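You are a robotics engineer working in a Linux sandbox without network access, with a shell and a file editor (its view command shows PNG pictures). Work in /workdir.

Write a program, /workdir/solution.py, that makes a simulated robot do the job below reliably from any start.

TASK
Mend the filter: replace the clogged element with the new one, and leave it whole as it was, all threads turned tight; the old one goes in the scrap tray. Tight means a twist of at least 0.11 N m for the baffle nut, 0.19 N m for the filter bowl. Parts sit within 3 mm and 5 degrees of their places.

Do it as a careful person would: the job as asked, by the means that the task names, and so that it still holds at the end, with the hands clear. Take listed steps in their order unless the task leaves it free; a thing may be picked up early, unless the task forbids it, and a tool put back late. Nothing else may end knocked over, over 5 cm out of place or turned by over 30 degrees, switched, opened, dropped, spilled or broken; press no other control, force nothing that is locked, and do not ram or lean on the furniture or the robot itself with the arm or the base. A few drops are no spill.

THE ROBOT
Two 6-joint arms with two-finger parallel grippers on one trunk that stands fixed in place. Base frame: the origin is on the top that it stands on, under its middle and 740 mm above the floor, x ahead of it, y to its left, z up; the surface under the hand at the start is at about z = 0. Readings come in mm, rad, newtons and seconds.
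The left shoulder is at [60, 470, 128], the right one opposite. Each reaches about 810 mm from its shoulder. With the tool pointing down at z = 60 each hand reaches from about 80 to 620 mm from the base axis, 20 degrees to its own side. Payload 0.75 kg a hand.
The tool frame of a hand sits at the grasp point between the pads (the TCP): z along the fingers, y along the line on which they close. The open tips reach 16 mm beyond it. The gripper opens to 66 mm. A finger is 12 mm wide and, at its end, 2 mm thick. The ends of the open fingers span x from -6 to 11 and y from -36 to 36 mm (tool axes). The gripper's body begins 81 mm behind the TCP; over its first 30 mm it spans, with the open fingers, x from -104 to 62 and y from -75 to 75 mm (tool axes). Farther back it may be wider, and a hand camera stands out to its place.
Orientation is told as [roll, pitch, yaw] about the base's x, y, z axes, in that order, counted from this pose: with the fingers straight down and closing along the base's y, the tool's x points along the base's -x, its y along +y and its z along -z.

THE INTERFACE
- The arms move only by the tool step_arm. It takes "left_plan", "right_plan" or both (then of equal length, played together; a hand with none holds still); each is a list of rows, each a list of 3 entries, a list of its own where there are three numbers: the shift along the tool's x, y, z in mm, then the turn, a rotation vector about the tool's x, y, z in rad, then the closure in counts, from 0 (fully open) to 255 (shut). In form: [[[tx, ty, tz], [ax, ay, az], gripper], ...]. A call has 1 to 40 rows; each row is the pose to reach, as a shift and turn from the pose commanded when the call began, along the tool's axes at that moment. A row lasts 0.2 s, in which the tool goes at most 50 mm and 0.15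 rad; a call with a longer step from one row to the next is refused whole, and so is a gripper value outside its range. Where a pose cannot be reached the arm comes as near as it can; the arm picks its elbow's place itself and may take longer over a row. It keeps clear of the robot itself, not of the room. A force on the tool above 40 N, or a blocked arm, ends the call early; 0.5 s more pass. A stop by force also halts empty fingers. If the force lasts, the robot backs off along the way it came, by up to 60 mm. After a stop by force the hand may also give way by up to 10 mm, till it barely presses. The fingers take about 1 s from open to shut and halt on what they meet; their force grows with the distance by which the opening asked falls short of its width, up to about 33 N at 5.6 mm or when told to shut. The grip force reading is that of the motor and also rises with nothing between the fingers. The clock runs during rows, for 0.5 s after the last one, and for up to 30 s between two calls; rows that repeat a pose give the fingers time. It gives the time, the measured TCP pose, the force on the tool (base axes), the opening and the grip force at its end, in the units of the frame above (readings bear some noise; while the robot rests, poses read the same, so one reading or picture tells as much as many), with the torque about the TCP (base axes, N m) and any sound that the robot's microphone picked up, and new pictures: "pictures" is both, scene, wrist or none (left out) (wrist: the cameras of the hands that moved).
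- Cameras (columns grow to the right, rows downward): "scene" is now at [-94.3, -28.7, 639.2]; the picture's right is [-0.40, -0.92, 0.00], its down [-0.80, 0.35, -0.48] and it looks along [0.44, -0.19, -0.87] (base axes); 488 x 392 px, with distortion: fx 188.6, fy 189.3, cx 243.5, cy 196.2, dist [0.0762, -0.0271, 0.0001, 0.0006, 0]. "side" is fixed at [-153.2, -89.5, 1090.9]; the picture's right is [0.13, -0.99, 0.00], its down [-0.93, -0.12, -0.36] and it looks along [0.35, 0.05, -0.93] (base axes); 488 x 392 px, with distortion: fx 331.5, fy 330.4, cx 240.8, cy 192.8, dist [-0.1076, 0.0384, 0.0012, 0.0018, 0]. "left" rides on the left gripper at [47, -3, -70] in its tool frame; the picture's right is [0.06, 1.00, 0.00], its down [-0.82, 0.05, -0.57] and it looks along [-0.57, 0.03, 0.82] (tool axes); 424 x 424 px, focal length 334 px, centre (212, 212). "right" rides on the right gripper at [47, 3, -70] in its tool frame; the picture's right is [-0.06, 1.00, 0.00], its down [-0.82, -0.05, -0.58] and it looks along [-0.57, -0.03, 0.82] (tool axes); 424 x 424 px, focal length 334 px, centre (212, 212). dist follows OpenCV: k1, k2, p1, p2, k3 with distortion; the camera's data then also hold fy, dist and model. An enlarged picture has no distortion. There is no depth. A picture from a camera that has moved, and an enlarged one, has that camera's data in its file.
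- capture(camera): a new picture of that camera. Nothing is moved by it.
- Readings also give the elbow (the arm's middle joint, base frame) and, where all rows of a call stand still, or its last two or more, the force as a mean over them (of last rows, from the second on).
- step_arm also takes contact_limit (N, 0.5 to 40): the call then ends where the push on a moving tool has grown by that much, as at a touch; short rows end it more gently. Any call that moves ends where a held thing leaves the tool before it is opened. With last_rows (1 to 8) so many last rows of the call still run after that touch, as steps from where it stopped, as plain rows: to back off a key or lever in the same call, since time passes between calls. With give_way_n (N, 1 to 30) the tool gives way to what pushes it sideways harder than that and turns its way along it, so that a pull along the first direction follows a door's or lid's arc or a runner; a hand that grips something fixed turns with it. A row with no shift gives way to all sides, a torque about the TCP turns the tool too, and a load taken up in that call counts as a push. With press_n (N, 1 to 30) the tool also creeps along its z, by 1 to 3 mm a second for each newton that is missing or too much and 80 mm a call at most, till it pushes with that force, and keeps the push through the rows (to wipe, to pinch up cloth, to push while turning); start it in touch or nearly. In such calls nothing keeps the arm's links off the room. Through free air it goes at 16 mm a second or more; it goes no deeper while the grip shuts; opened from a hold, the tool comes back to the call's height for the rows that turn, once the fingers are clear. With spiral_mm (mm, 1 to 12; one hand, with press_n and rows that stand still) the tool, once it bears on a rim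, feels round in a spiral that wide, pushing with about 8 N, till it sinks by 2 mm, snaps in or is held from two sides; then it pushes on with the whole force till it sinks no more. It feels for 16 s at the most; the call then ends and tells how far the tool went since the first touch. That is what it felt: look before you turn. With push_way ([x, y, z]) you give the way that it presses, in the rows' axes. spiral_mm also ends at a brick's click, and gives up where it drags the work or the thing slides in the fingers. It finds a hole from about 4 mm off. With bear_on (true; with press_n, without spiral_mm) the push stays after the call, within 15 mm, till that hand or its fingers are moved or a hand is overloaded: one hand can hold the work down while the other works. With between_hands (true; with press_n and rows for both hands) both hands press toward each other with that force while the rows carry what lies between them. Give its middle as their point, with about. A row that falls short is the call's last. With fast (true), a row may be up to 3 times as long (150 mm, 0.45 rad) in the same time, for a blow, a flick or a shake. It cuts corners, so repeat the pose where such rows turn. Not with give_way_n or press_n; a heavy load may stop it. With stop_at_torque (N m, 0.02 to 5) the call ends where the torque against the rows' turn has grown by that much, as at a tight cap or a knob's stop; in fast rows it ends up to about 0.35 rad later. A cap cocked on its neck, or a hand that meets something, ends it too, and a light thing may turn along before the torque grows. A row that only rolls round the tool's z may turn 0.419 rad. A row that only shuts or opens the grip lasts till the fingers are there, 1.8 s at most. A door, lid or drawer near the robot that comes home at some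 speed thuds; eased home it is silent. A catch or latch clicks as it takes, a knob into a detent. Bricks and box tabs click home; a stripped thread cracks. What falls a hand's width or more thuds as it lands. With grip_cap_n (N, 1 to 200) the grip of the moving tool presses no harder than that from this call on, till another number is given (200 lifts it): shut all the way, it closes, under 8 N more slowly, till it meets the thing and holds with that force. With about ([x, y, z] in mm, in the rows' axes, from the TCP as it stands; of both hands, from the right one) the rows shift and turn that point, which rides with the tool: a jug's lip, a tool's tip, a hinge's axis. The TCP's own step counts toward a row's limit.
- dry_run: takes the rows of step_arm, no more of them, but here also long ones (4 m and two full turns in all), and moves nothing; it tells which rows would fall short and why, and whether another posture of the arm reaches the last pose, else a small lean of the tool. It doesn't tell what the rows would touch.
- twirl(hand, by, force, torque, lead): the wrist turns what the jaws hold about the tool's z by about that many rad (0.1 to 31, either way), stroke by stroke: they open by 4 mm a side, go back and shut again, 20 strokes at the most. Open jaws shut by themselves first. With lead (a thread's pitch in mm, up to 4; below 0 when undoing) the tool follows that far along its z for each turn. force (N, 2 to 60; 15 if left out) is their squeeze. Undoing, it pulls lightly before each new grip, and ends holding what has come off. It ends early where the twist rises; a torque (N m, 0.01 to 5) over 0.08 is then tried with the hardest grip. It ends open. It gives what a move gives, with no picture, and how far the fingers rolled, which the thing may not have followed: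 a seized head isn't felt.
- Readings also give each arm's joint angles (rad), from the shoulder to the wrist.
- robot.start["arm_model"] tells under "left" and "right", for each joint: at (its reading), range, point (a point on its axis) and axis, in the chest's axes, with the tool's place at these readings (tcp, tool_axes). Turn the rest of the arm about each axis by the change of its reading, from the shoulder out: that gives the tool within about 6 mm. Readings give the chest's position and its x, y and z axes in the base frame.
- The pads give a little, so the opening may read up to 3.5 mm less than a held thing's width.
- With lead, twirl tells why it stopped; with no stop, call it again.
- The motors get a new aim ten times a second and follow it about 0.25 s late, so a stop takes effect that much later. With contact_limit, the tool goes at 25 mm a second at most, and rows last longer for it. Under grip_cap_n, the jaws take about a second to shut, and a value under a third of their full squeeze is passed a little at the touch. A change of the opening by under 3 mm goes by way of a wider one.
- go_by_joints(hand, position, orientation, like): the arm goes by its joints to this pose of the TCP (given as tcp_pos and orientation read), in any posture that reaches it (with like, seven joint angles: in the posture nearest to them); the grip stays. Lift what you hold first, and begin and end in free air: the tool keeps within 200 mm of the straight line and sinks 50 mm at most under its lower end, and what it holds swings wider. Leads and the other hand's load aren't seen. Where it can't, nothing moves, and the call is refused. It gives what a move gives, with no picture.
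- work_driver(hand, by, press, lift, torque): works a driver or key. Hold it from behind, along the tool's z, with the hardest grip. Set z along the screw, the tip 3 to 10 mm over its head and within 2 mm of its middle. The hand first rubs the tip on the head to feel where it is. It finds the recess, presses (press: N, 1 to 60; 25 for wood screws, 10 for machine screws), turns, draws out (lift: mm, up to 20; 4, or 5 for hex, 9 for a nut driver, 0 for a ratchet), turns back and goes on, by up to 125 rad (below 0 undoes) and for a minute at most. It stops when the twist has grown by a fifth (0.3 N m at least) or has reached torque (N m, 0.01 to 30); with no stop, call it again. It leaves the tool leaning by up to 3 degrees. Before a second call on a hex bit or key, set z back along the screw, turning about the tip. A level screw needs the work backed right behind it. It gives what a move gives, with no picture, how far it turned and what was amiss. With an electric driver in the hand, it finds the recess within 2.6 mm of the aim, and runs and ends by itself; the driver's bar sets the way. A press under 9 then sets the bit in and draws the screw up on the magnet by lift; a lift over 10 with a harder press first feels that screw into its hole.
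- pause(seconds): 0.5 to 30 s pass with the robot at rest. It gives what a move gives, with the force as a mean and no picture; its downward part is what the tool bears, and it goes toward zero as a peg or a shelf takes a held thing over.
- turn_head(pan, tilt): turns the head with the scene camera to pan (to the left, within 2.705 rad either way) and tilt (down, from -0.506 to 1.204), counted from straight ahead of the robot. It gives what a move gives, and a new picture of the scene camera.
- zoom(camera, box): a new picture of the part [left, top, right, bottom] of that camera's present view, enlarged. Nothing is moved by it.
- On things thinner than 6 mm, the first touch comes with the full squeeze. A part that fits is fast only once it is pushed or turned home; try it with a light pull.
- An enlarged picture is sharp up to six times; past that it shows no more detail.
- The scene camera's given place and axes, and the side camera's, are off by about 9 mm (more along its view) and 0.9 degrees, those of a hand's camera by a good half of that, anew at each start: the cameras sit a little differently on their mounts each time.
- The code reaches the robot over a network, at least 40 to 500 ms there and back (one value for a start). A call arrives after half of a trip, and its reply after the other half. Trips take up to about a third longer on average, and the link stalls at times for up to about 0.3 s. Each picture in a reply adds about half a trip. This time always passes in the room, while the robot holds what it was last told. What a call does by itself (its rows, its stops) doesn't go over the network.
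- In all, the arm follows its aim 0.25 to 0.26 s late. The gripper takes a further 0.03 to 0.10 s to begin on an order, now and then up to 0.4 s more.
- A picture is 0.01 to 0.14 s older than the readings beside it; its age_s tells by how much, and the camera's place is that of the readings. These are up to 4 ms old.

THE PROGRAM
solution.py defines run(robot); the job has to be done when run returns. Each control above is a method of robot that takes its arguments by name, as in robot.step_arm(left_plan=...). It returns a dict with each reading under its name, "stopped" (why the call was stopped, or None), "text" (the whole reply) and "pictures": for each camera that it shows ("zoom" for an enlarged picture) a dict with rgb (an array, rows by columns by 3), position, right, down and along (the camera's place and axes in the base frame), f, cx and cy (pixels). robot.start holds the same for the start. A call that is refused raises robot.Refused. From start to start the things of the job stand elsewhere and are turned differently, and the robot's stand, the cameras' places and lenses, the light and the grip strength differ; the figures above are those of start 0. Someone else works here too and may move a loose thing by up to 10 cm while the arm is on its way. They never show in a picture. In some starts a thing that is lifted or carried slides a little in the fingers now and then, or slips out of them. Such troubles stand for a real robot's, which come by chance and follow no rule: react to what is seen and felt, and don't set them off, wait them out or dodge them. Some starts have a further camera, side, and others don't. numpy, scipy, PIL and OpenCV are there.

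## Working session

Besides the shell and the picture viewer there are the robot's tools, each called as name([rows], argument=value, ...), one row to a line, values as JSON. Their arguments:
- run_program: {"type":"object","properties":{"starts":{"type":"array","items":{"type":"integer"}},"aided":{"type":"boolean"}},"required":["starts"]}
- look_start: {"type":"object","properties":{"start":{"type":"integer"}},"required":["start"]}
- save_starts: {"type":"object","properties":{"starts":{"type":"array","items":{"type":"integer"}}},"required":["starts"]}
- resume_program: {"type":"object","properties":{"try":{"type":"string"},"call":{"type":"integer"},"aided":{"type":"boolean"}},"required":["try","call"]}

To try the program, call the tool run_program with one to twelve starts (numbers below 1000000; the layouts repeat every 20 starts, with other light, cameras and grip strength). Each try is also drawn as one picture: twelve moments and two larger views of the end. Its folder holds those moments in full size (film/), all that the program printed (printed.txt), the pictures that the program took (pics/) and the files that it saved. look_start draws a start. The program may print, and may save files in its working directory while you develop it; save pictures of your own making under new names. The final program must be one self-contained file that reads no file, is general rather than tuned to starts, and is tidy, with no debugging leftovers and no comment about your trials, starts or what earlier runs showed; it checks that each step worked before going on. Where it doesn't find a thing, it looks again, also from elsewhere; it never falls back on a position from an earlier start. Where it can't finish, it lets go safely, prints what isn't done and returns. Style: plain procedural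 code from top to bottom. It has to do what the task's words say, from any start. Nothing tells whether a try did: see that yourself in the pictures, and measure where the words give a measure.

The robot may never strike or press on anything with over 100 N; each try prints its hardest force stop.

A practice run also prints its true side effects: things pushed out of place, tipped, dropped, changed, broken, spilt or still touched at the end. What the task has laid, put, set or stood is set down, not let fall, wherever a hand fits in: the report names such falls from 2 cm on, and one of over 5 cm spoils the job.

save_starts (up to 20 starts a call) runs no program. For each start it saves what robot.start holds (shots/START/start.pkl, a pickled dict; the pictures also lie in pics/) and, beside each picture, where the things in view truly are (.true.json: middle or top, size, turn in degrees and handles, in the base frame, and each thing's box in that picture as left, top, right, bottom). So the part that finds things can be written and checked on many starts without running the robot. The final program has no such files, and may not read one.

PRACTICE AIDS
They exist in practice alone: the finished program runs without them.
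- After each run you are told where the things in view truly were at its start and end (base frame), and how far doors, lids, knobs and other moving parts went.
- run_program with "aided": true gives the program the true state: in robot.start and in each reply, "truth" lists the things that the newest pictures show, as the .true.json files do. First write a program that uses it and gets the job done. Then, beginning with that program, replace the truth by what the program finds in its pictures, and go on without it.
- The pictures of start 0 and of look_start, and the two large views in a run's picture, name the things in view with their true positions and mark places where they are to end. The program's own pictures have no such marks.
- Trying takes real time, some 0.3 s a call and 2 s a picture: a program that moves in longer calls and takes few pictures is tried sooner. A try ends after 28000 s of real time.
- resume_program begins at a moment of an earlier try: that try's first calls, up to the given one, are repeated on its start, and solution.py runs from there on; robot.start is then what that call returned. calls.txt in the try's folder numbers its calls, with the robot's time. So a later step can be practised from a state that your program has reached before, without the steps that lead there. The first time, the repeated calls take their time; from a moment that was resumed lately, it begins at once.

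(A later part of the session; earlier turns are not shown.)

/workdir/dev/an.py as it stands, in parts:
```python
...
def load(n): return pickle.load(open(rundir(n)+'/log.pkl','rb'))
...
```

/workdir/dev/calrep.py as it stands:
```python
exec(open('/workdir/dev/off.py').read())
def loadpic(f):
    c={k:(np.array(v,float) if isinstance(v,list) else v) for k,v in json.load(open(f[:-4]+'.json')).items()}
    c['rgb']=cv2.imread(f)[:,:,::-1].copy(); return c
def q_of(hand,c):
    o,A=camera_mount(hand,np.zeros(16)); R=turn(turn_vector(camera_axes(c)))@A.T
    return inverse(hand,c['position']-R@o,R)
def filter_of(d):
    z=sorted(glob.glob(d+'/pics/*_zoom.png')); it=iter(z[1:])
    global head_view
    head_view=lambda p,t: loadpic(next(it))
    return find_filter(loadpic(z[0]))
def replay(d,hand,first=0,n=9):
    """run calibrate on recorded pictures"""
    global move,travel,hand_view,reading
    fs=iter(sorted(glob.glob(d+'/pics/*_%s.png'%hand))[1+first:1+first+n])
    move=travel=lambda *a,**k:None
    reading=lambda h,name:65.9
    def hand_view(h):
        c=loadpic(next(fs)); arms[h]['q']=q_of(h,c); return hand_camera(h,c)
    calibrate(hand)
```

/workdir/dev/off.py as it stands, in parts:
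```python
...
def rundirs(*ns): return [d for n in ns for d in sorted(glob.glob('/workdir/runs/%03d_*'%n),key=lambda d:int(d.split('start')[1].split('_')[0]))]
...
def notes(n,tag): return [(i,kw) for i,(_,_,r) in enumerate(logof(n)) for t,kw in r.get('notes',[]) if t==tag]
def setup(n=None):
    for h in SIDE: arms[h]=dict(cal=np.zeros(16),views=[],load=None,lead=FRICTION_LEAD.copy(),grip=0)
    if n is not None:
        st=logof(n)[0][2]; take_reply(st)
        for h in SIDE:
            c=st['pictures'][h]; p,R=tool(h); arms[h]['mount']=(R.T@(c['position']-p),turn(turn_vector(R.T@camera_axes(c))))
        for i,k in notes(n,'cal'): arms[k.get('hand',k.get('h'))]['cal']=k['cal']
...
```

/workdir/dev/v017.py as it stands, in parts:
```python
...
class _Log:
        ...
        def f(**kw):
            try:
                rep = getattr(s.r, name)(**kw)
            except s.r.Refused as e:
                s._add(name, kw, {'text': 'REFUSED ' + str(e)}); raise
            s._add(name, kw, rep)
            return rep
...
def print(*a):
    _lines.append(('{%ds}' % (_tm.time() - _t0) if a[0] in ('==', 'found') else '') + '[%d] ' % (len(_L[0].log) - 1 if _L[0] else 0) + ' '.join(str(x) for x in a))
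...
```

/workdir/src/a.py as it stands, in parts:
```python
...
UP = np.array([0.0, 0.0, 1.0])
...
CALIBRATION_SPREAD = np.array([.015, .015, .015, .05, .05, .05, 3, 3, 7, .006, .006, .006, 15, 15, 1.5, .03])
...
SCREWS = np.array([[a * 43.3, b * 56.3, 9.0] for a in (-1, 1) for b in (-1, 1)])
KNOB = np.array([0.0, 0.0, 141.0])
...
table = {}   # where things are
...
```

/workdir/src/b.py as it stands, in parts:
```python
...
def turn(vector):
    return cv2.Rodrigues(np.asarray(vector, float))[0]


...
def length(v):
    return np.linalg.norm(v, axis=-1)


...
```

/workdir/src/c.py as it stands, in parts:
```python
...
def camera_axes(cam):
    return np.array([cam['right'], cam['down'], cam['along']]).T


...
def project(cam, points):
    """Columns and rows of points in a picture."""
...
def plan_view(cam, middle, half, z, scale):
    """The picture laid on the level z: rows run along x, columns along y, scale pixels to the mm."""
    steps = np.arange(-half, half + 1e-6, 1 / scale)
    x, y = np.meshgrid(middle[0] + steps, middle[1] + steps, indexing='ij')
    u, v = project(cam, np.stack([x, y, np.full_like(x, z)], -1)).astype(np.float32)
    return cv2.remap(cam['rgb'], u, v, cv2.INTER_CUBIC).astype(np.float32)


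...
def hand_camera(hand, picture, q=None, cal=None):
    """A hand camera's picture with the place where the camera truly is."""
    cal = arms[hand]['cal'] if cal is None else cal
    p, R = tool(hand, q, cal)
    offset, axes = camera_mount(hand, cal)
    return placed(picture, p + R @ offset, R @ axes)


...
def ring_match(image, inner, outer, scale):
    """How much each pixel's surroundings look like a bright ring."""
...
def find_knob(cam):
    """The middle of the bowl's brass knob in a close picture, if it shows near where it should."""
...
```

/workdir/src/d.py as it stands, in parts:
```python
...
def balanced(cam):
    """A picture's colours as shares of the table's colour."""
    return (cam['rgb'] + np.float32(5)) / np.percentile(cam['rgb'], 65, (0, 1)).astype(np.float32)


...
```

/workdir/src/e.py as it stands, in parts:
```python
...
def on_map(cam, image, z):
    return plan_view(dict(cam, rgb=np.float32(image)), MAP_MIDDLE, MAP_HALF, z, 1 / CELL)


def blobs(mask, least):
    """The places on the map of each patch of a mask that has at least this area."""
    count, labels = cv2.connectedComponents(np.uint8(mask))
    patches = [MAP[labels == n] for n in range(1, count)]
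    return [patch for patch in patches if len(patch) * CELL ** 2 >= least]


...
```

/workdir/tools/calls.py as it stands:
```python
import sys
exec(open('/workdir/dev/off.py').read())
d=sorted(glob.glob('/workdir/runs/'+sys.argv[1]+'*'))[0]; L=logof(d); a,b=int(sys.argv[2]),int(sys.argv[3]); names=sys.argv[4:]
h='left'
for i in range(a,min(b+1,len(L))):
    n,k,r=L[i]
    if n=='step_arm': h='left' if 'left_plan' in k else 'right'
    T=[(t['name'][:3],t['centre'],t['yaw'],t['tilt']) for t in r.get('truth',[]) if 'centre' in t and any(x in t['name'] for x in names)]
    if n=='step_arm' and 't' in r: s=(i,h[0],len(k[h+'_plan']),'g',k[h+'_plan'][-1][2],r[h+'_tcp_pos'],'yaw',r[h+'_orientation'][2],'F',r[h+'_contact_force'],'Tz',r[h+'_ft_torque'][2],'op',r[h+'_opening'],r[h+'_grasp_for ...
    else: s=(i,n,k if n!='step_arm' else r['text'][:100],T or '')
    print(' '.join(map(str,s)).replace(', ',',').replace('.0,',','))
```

View /tmp/m.png

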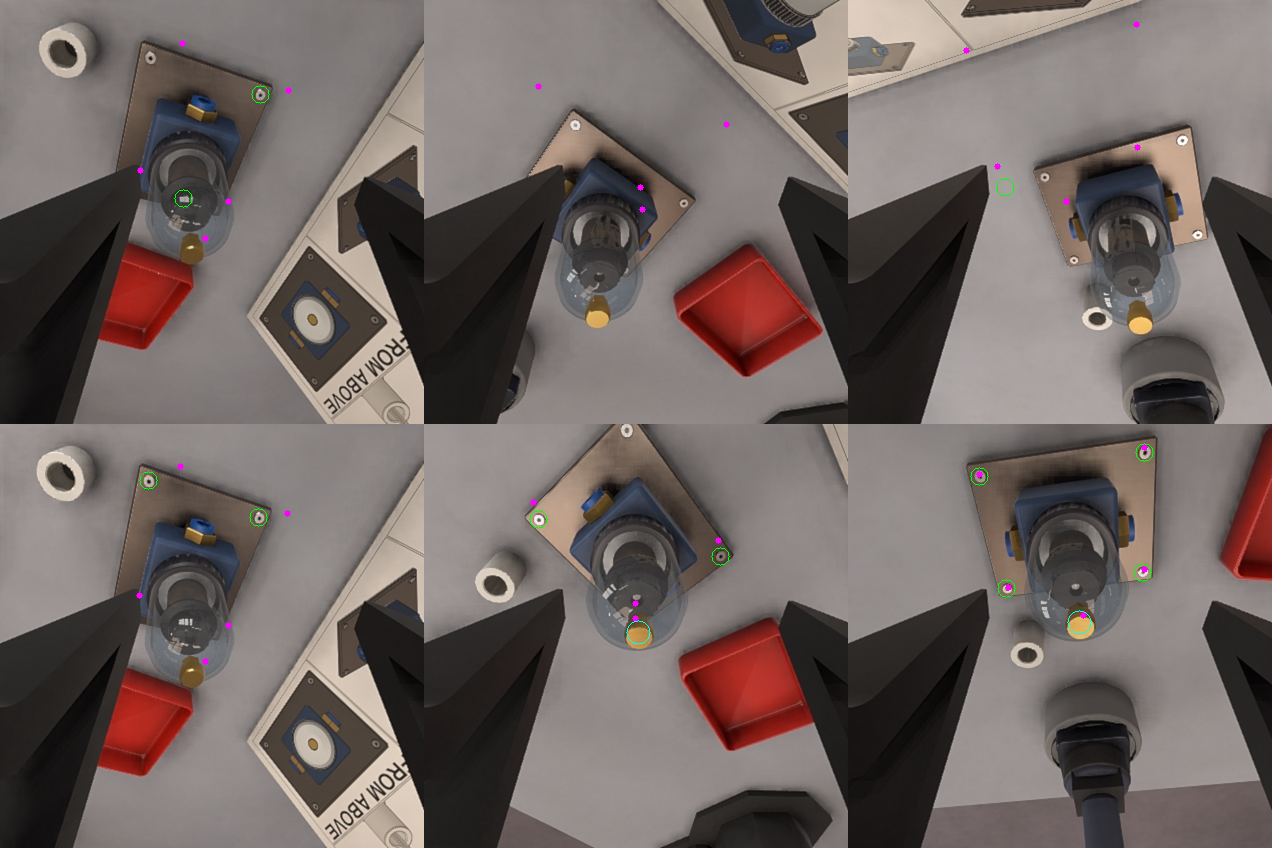

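```bash
cd /workdir && nproc && cat > /tmp/t.py <<'EOF'
exec(open('/workdir/dev/calrep.py').read())
import multiprocessing as mp
cv2.setNumThreads(1)
def one(d):
    out=[]
    try:
        cals=notes(d,'cal'); F=notes(d,'filter')[0][1]
    except Exception as e: return out
    for _,k in cals:
        h=k.get('hand')
        if h is None or len(k['cal'])!=16: continue
        fs=sorted(glob.glob(d+'/pics/*_%s.png'%h),key=lambda f:int(f.split('/')[-1].split('_')[0]))[1:10]
        out.append(dict(d=d,h=h,cal=k['cal'],F=F['F'],yaw=F['yaw'],fs=fs))
    return out
ds=rundirs(16,17,18,19,20,21,22,24,25,26,27,28,33)
with mp.Pool(4) as p: R=sum(p.map(one,ds),[])
seen=set(); U=[]
for r in R[::-1]:
    key=(r['d'].split('start')[1],r['h'])
    if key not in seen: seen.add(key); U.append(r)
r=[u for u in U if '033_start481' in u['d'] and u['h']=='left'][0]
U.append(dict(r,d='/workdir/runs/032_start481',fs=sorted(glob.glob('/workdir/runs/032_start481/pics/*_left.png'))[1:10]))
pickle.dump(U,open('/workdir/dev/calset.pkl','wb')); print(len(R),len(U))
C=np.array([u['cal'] for u in U])*np.where(CALIBRATION_SPREAD<1,1000,1); print(C.std(0)); print(np.abs(C).max(0))
EOF
python /tmp/t.py
cat > /tmp/t2.py <<'EOF'
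exec(open('/workdir/dev/calrep.py').read())
import multiprocessing as mp
cv2.setNumThreads(1)
U=pickle.load(open('/workdir/dev/calset.pkl','rb'))
def back(cam,px,z):
    d=camera_axes(cam)@np.r_[(px-[cam['cx'],cam['cy']])/cam['f'],1]; return cam['position']+d*(z-cam['position'][2])/d[2]
def one(u):
    setup(); h=u['h']; table['filter'],table['yaw']=m,y=u['F'],u['yaw']
    c=loadpic(u['fs'][0]); q=q_of(h,c); cam=hand_camera(h,c,q,np.zeros(16)); true=hand_camera(h,c,q,u['cal'])
    marks=m+SCREWS@turn((y+u['cal'][15])*UP).T
    seen=np.array([back(cam,project(true,p),9) for p in marks]); off=(seen.mean(0)-m)[:2]
    slack=60; scale,half=2.5,2*(42+slack//2)
    match=ring_match(plan_view(cam,m,half,9,scale)[:,:,2],1.6,4.1,scale)
    near=cv2.dilate(np.clip(match,0.3,1),np.ones((7,7))); centre,k=int(half*scale),int(slack*scale)
    T=np.zeros((2*k+1,)*2,np.float32)
    for size in np.arange(0.92,1.09,0.02):
        for yaw in y+np.arange(-0.2,0.21,0.02):
            cells=np.round((SCREWS@turn(yaw*UP).T)[:,:2]*size*scale).astype(int)+centre
            T=np.maximum(T,sum(near[i-k:i+k+1,j-k:j+k+1] for i,j in cells))
    G=np.stack(np.meshgrid(*[np.arange(-k,k+1)/scale]*2,indexing='ij'),-1); ok=length(G-off)<16
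    sc=[float(near[tuple(np.int32((s-m)[:2]*scale+centre))]) for s in seen]
    kn=find_knob(cam); kerr=None if kn is None else float(length(kn-project(true,m+KNOB)))
    kshift=project(true,m+KNOB)-project(cam,m+KNOB)
    kguess=(back(cam,project(cam,m+9*UP)+kshift,9)-m)[:2]
    red,_,blue=balanced(cam).transpose(2,0,1)
    patches=blobs(on_map(cam,(blue>1.27*red)&(blue>0.15),40)>0.5,200)
    patches=[p for p in patches if length(p.mean(0)-m)<80]
    bg=(np.vstack(patches).mean(0)-m)[:2] if patches else np.full(2,np.nan)
    return dict(n=u['d'][-12:]+h[0],off=off,margin=T[ok].max()-T[~ok].max(),sc=sc,kerr=kerr,kshift=kshift,kg=kguess-off,bg=bg-off,T=T[::5,::5],false=G[~ok][T[~ok].argmax()])
with mp.Pool(4) as p: R=p.map(one,U)
pickle.dump(R,open('/tmp/first.pkl','wb'))
P=lambda v:np.nanpercentile(v,[0,1,5,25,50,75,95,99,100])
print('off',P([length(r['off']) for r in R])); print('margin',P([r['margin'] for r in R]))
print('nscrews',np.bincount([sum(s>0.55 for s in r['sc']) for r in R]))
print('knob none',sum(r['kerr'] is None for r in R),P([r['kerr'] for r in R if r['kerr'] is not None])); print('kshift',P([length(r['kshift']) for r in R]))
print('kguess',P([length(r['kg']) for r in R])); print('blue',P([length(r['bg']) for r in R]),sum(np.isnan(r['bg'][0]) for r in R))
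for r in sorted(R,key=lambda r:r['margin'])[:10]: print(r['n'],'%.2f'%r['margin'],r['off'],r['false'],np.array(r['sc']),r['kerr'],r['bg'])
EOF
time python /tmp/t2.py
```

```text
2
244 211
[ 6.16  4.5   6.56 44.74 31.13 40.05  3.96  3.47  5.3   5.45  5.87  5.69 10.93  9.08  0.92 13.56]
[ 17.76  14.21  25.39  92.47  70.45 116.37  13.48  11.46  13.14  15.09  19.36  18.91  36.55  39.34   5.67  37.77]
off [ 1.16  2.54  5.62 11.47 19.85 26.9  37.86 44.63 52.41]
margin [-0.02  0.07  0.34  0.65  0.83  1.03  1.34  1.44  1.5 ]
nscrews [  0   0  17 145  49]
knob none 19 [0.21 0.32 0.65 1.36 2.57 4.3  5.6  6.63 9.49]
kshift [ 1.38  3.43  5.34 14.92 23.6  35.27 51.3  58.45 63.12]
kguess [ 0.5   0.89  2.25  4.91  7.08  9.84 15.04 20.43 22.15]
blue [14.31 14.89 16.13 18.96 21.06 23.84 27.66 31.88 32.92] 0
032_start481l -0.02 [-14.63 -16.77] [ 59.2 -20. ] [0.3  0.89 0.3  0.89] 4.793518242323864 [-6.36 21.07]
020_start201l -0.01 [ -8.94 -24.3 ] [ 60.  -26.4] [0.59 0.78 0.3  0.9 ] 4.624973171380761 [-5.85 20.46]
033_start481l 0.07 [-14.58 -16.79] [ 60. -18.] [0.3  0.86 0.3  0.88] 4.971154285054316 [-4.55 24.54]
028_start448r 0.10 [ 13.78 -40.35] [ 16.  -24.4] [0.3  0.56 0.9  0.3 ] 1.1221031090620102 [ -7.23 -15.29]
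019_start108r 0.18 [ 25.55 -15.81] [-55.6 -22. ] [0.86 0.76 0.89 0.3 ] 1.6164258019110738 [ -6.5  -15.86]
025_start401l 0.22 [ -9.22 -21.51] [-24.4  -7.2] [0.71 0.85 0.3  0.89] 4.469841251865527 [-5.84 21.03]
027_start345r 0.22 [-12.66 -28.42] [  4. -28.] [0.3  0.84 0.89 0.3 ] 1.8251320869372807 [ -4.19 -21.8 ]
020_start208r 0.23 [  3.17 -52.31] [ 16.  -39.6] [0.3  0.64 0.95 0.3 ] None [ -5.29 -19.11]
024_start336l 0.26 [-13.87 -30.69] [-22.8 -17.2] [0.3  0.88 0.3  0.88] 4.705388305019992 [-6.78 20.27]
022_start308r 0.32 [  9.27 -36.26] [ 22.  -26.4] [0.3  0.72 0.94 0.3 ] 1.7520243839081648 [ -5.23 -13.36]
real	0m8.752s
user	0m14.621s
sys	0m2.337s
```

```bash
cd /workdir && sed -i 's/(blue>0.15),40)/(blue>0.15),17)/' /tmp/t2.py && python /tmp/t2.py | sed -n 7,10p; cat runs/0{2,3}*/out.txt | grep -o "cal \(left\|right\) \[[0-9, ]*\]" | python -c "
import sys,numpy as np
A=np.array([eval(l[l.index('['):]) for l in sys.stdin]); print(A.shape,A.min(0),(A.cumsum(1)/np.arange(1,10)).min(0).round(2))"
cat > solution.py <<'EOF'
def run(robot):
    print('\n'.join(l for l in robot.start['text'].split('\n') if not l.startswith(('right', 'chest', 'head'))))
EOF
sed -n 108,126p runs/032_start476/calls.txt | tr '\n' ';'; python tools/calls.py 033_start476 100 125 bowl | cut -c1-200
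```

```text
blue [ 5.76  6.47  7.37  9.29 10.71 12.39 16.04 17.87 18.98] 0
032_start481l -0.02 [-14.63 -16.77] [ 59.2 -20. ] [0.3  0.89 0.3  0.89] 4.793518242323864 [-2.93 11.88]
020_start201l -0.01 [ -8.94 -24.3 ] [ 60.  -26.4] [0.59 0.78 0.3  0.9 ] 4.624973171380761 [-3.4  10.08]
033_start481l 0.07 [-14.58 -16.79] [ 60. -18.] [0.3  0.86 0.3  0.88] 4.971154285054316 [-2.11 15.39]
(186, 9) [1 3 2 3 3 3 3 1 2] [1.   2.5  3.   3.   3.   3.33 3.29 3.25 3.22]
108 264.6 s step_arm;109 266.4 s step_arm;110 266.9 s capture;111 268.4 s step_arm;112 269.8 s step_arm;113 271.9 s step_arm;114 276.3 s step_arm;115 279.1 s step_arm;116 281.6 s step_arm;117 282.9 s go_by_joints;118 286.6 s step_arm;119 287.8 s step_arm;120 289.9 s step_arm;121 291.7 s step_arm;122 292.2 s capture;123 293.8 s step_arm;124 295.2 s step_arm;125 297.2 s step_arm;126 303.0 s step_arm;100 l 24 g 3 [258.3,93.1,110.3] yaw 2.644 F [-0.9,1.8,-1.1] Tz -0.02 op 65.7 0.1  [('fil',[264,100,102.0],152,0)]
101 l 1 g 255 [258.1,92.7,110.5] yaw 2.639 F [0.7,0.1,-0.2] Tz 0.0 op 49.8 33.2  [('fil',[264,100,102.0],151,0)]
102 l 24 g 255 [257.5,93,111.2] yaw -0.845 F [0.7,-0.9,3.2] Tz -0.03 op 49.8 33.1  [('fil',[264,99,103.0],-48,0)]
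103 l 2 g 255 [256.6,93.2,113.5] yaw -0.843 F [0.8,0.3,-3.1] Tz 0.02 op 49.8 33.1  [('fil',[263,100,105.0],-48,1)]
104 l 2 g 255 [257.6,92.2,112.8] yaw -0.848 F [0.2,0.5,1.9] Tz -0.02 op 49.8 33.2  [('fil',[264,99,105.0],-49,1)]
105 l 1 g 3 [257.5,92.1,112.4] yaw -0.848 F [0.6,0.3,1.5] Tz -0.04 op 65.0 0.1  [('fil',[264,100,103.0],-49,0)]
106 l 24 g 3 [258.4,92,110.4] yaw 2.639 F [0.8,-1.3,1.7] Tz 0.0 op 65.0 0.2  [('fil',[264,100,103.0],-49,0)]
107 l 1 g 255 [258.7,92.3,110.2] yaw 2.639 F [1.7,-2,3.3] Tz -0.01 op 48.5 33.4  [('fil',[264,100,103.0],-49,0)]
108 l 24 g 255 [257,93.7,110.5] yaw -0.847 F [2,-2.4,2.6] Tz -0.03 op 48.5 32.5  [('fil',[264,99,103.0],111,1)]
109 l 2 g 255 [256.9,94.9,112.9] yaw -0.845 F [0.8,-1.7,-2.2] Tz -0.01 op 48.5 33.5  [('fil',[264,100,105.0],111,1)]
110 l 2 g 255 [257.3,93.9,110.4] yaw -0.843 F [0.4,-1.4,2.4] Tz -0.04 op 48.5 33.1  [('fil',[265,99,103.0],111,1)]
111 l 1 g 3 [257.6,94.2,110.3] yaw -0.846 F [0.4,-0.2,0.2] Tz 0.02 op 65.7 0.1  [('fil',[264,100,103.0],111,0)]
112 l 24 g 3 [257.5,93.2,108.2] yaw 2.644 F [-1.9,3.1,-1.0] Tz 0.02 op 65.7 0.0  [('fil',[264,100,103.0],111,0)]
113 l 2 g 3 [258,92.8,108.7] yaw 2.644 F [-0.1,0.7,-0.9] Tz -0.03 op 65.7 0.1  [('fil',[264,100,103.0],111,0)]
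114 l 2 g 3 [258.1,92.6,109.5] yaw 2.643 F [-0.1,1.3,-1.3] Tz 0.03 op 65.7 0.0  [('fil',[264,100,103.0],111,0)]
115 l 1 g 255 [258.5,92.6,109.7] yaw 2.643 F [0.4,0.9,3.2] Tz -0.01 op 49.5 32.9  [('fil',[264,99,103.0],111,0)]
116 l 24 g 255 [257.6,92.9,110.0] yaw -0.838 F [0.8,0.1,0.3] Tz 0.0 op 49.4 33.0  [('fil',[264,99,103.0],-88,0)]
117 l 2 g 255 [256.3,93.3,113.4] yaw -0.836 F [1.1,-1.4,-2.6] Tz 0.03 op 49.4 33.1  [('fil',[263,100,106.0],-88,1)]
118 l 11 g 255 [255.9,92.7,208.2] yaw -0.852 F [0.7,-1.1,-2.4] Tz -0.01 op 49.4 33.0  [('fil',[263,100,201.0],-88,2)]
119 l 7 g 255 [259.2,264.3,213.5] yaw -0.751 F [1.5,-3.3,1.5] Tz -0.01 op 49.4 32.4  [('fil',[266,272,207.0],-82,1)]
120 l 2 g 255 [258.8,265.1,213.3] yaw -0.741 F [-2.4,2.3,-1.4] Tz 0.0 op 49.4 32.6  [('fil',[266,273,207.0],-82,1)]
121 capture {'camera': 'left'} [('fil',[266,273,207.0],-82,1)]
122 l 10 g 255 [262,268,86.3] yaw -0.721 F [0,-0.1,1.0] Tz -0.01 op 49.4 32.9  [('fil',[267,275,80.0],-82,1)]
123 capture {'camera': 'left'} [('fil',[267,275,80.0],-82,1)]
124 l 5 g 255 [261.9,266.2,60.4] yaw -0.71 F [0.5,-0.3,1.0] Tz 0.01 op 49.4 32.3  [('fil',[267,273,54.0],-82,1)]
125 l 2 g 255 [261.1,266.5,57.8] yaw -0.71 F [-0.4,0,1.2] Tz -0.02 op 49.4 33.0  [('fil',[266,273,52.0],-82,0)]
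```

resume_program(try="032_start476", call=139, aided=true)

```text
start 476: the program ran to its end; ended at 333 s after 0 calls; force stops 2, the hardest at 54 N; side effects: af bowl is still touched; picture: runs/034_start476/film.png
truly, at the start (base frame, mm): new element middle [140.0, 172.0, 18.0], turned 130.0 degrees; baffle nut middle [264.0, 100.0, 102.0], turned -90.0 degrees; filter bowl middle [264.0, 100.0, 97.0], turned -90.0 degrees; clogged element middle [264.0, 100.0, 76.0], turned -90.0 degrees; scrap tray top [251.0, -140.0, 4.0], turned -69.0 degrees; scrap tray middle [251.0, -140.0, 15.0], turned -69.0 degrees; leaflet middle [532.0, 125.0, 133.0], turned -93.0 degrees
truly, at the end (base frame, mm): new element middle [140.0, 172.0, 18.0], turned 130.0 degrees; baffle nut middle [264.0, 100.0, 102.0], turned -90.0 degrees; filter bowl middle [264.0, 100.0, 102.0], turned 73.0 degrees; clogged element middle [264.0, 100.0, 76.0], turned -90.0 degrees; scrap tray top [251.0, -140.0, 4.0], turned -69.0 degrees; leaflet middle [532.0, 125.0, 133.0], turned -93.0 degrees; scrap tray middle [251.0, -140.0, 15.0], turned -69.0 degrees
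t: 332.9
left_tcp_pos: [279.8, 122.6, 109.4]
left_orientation: [-0.03, -0.016, -2.15]
left_contact_force: [1.5, 5.2, 2.8]
left_ft_torque: [-0.08, 0.22, -0.11]
left_opening: 15.0
left_grasp_force: 0.3
left_joint angles: [0.995, 0.246, 0.0, 1.649, 0.026, 1.269, -1.164]
left_elbow: [129.8, 361.1, 405.3]
left joints allow a turn about the tool's z of: [1.92, -4.189]
stops so far: 2, the hardest at 54 N
stopped in row 15 (left hand): the force on the tool passed its limit at 40 N (the readings are from after the stop); the commanded pose is now the measured one
```

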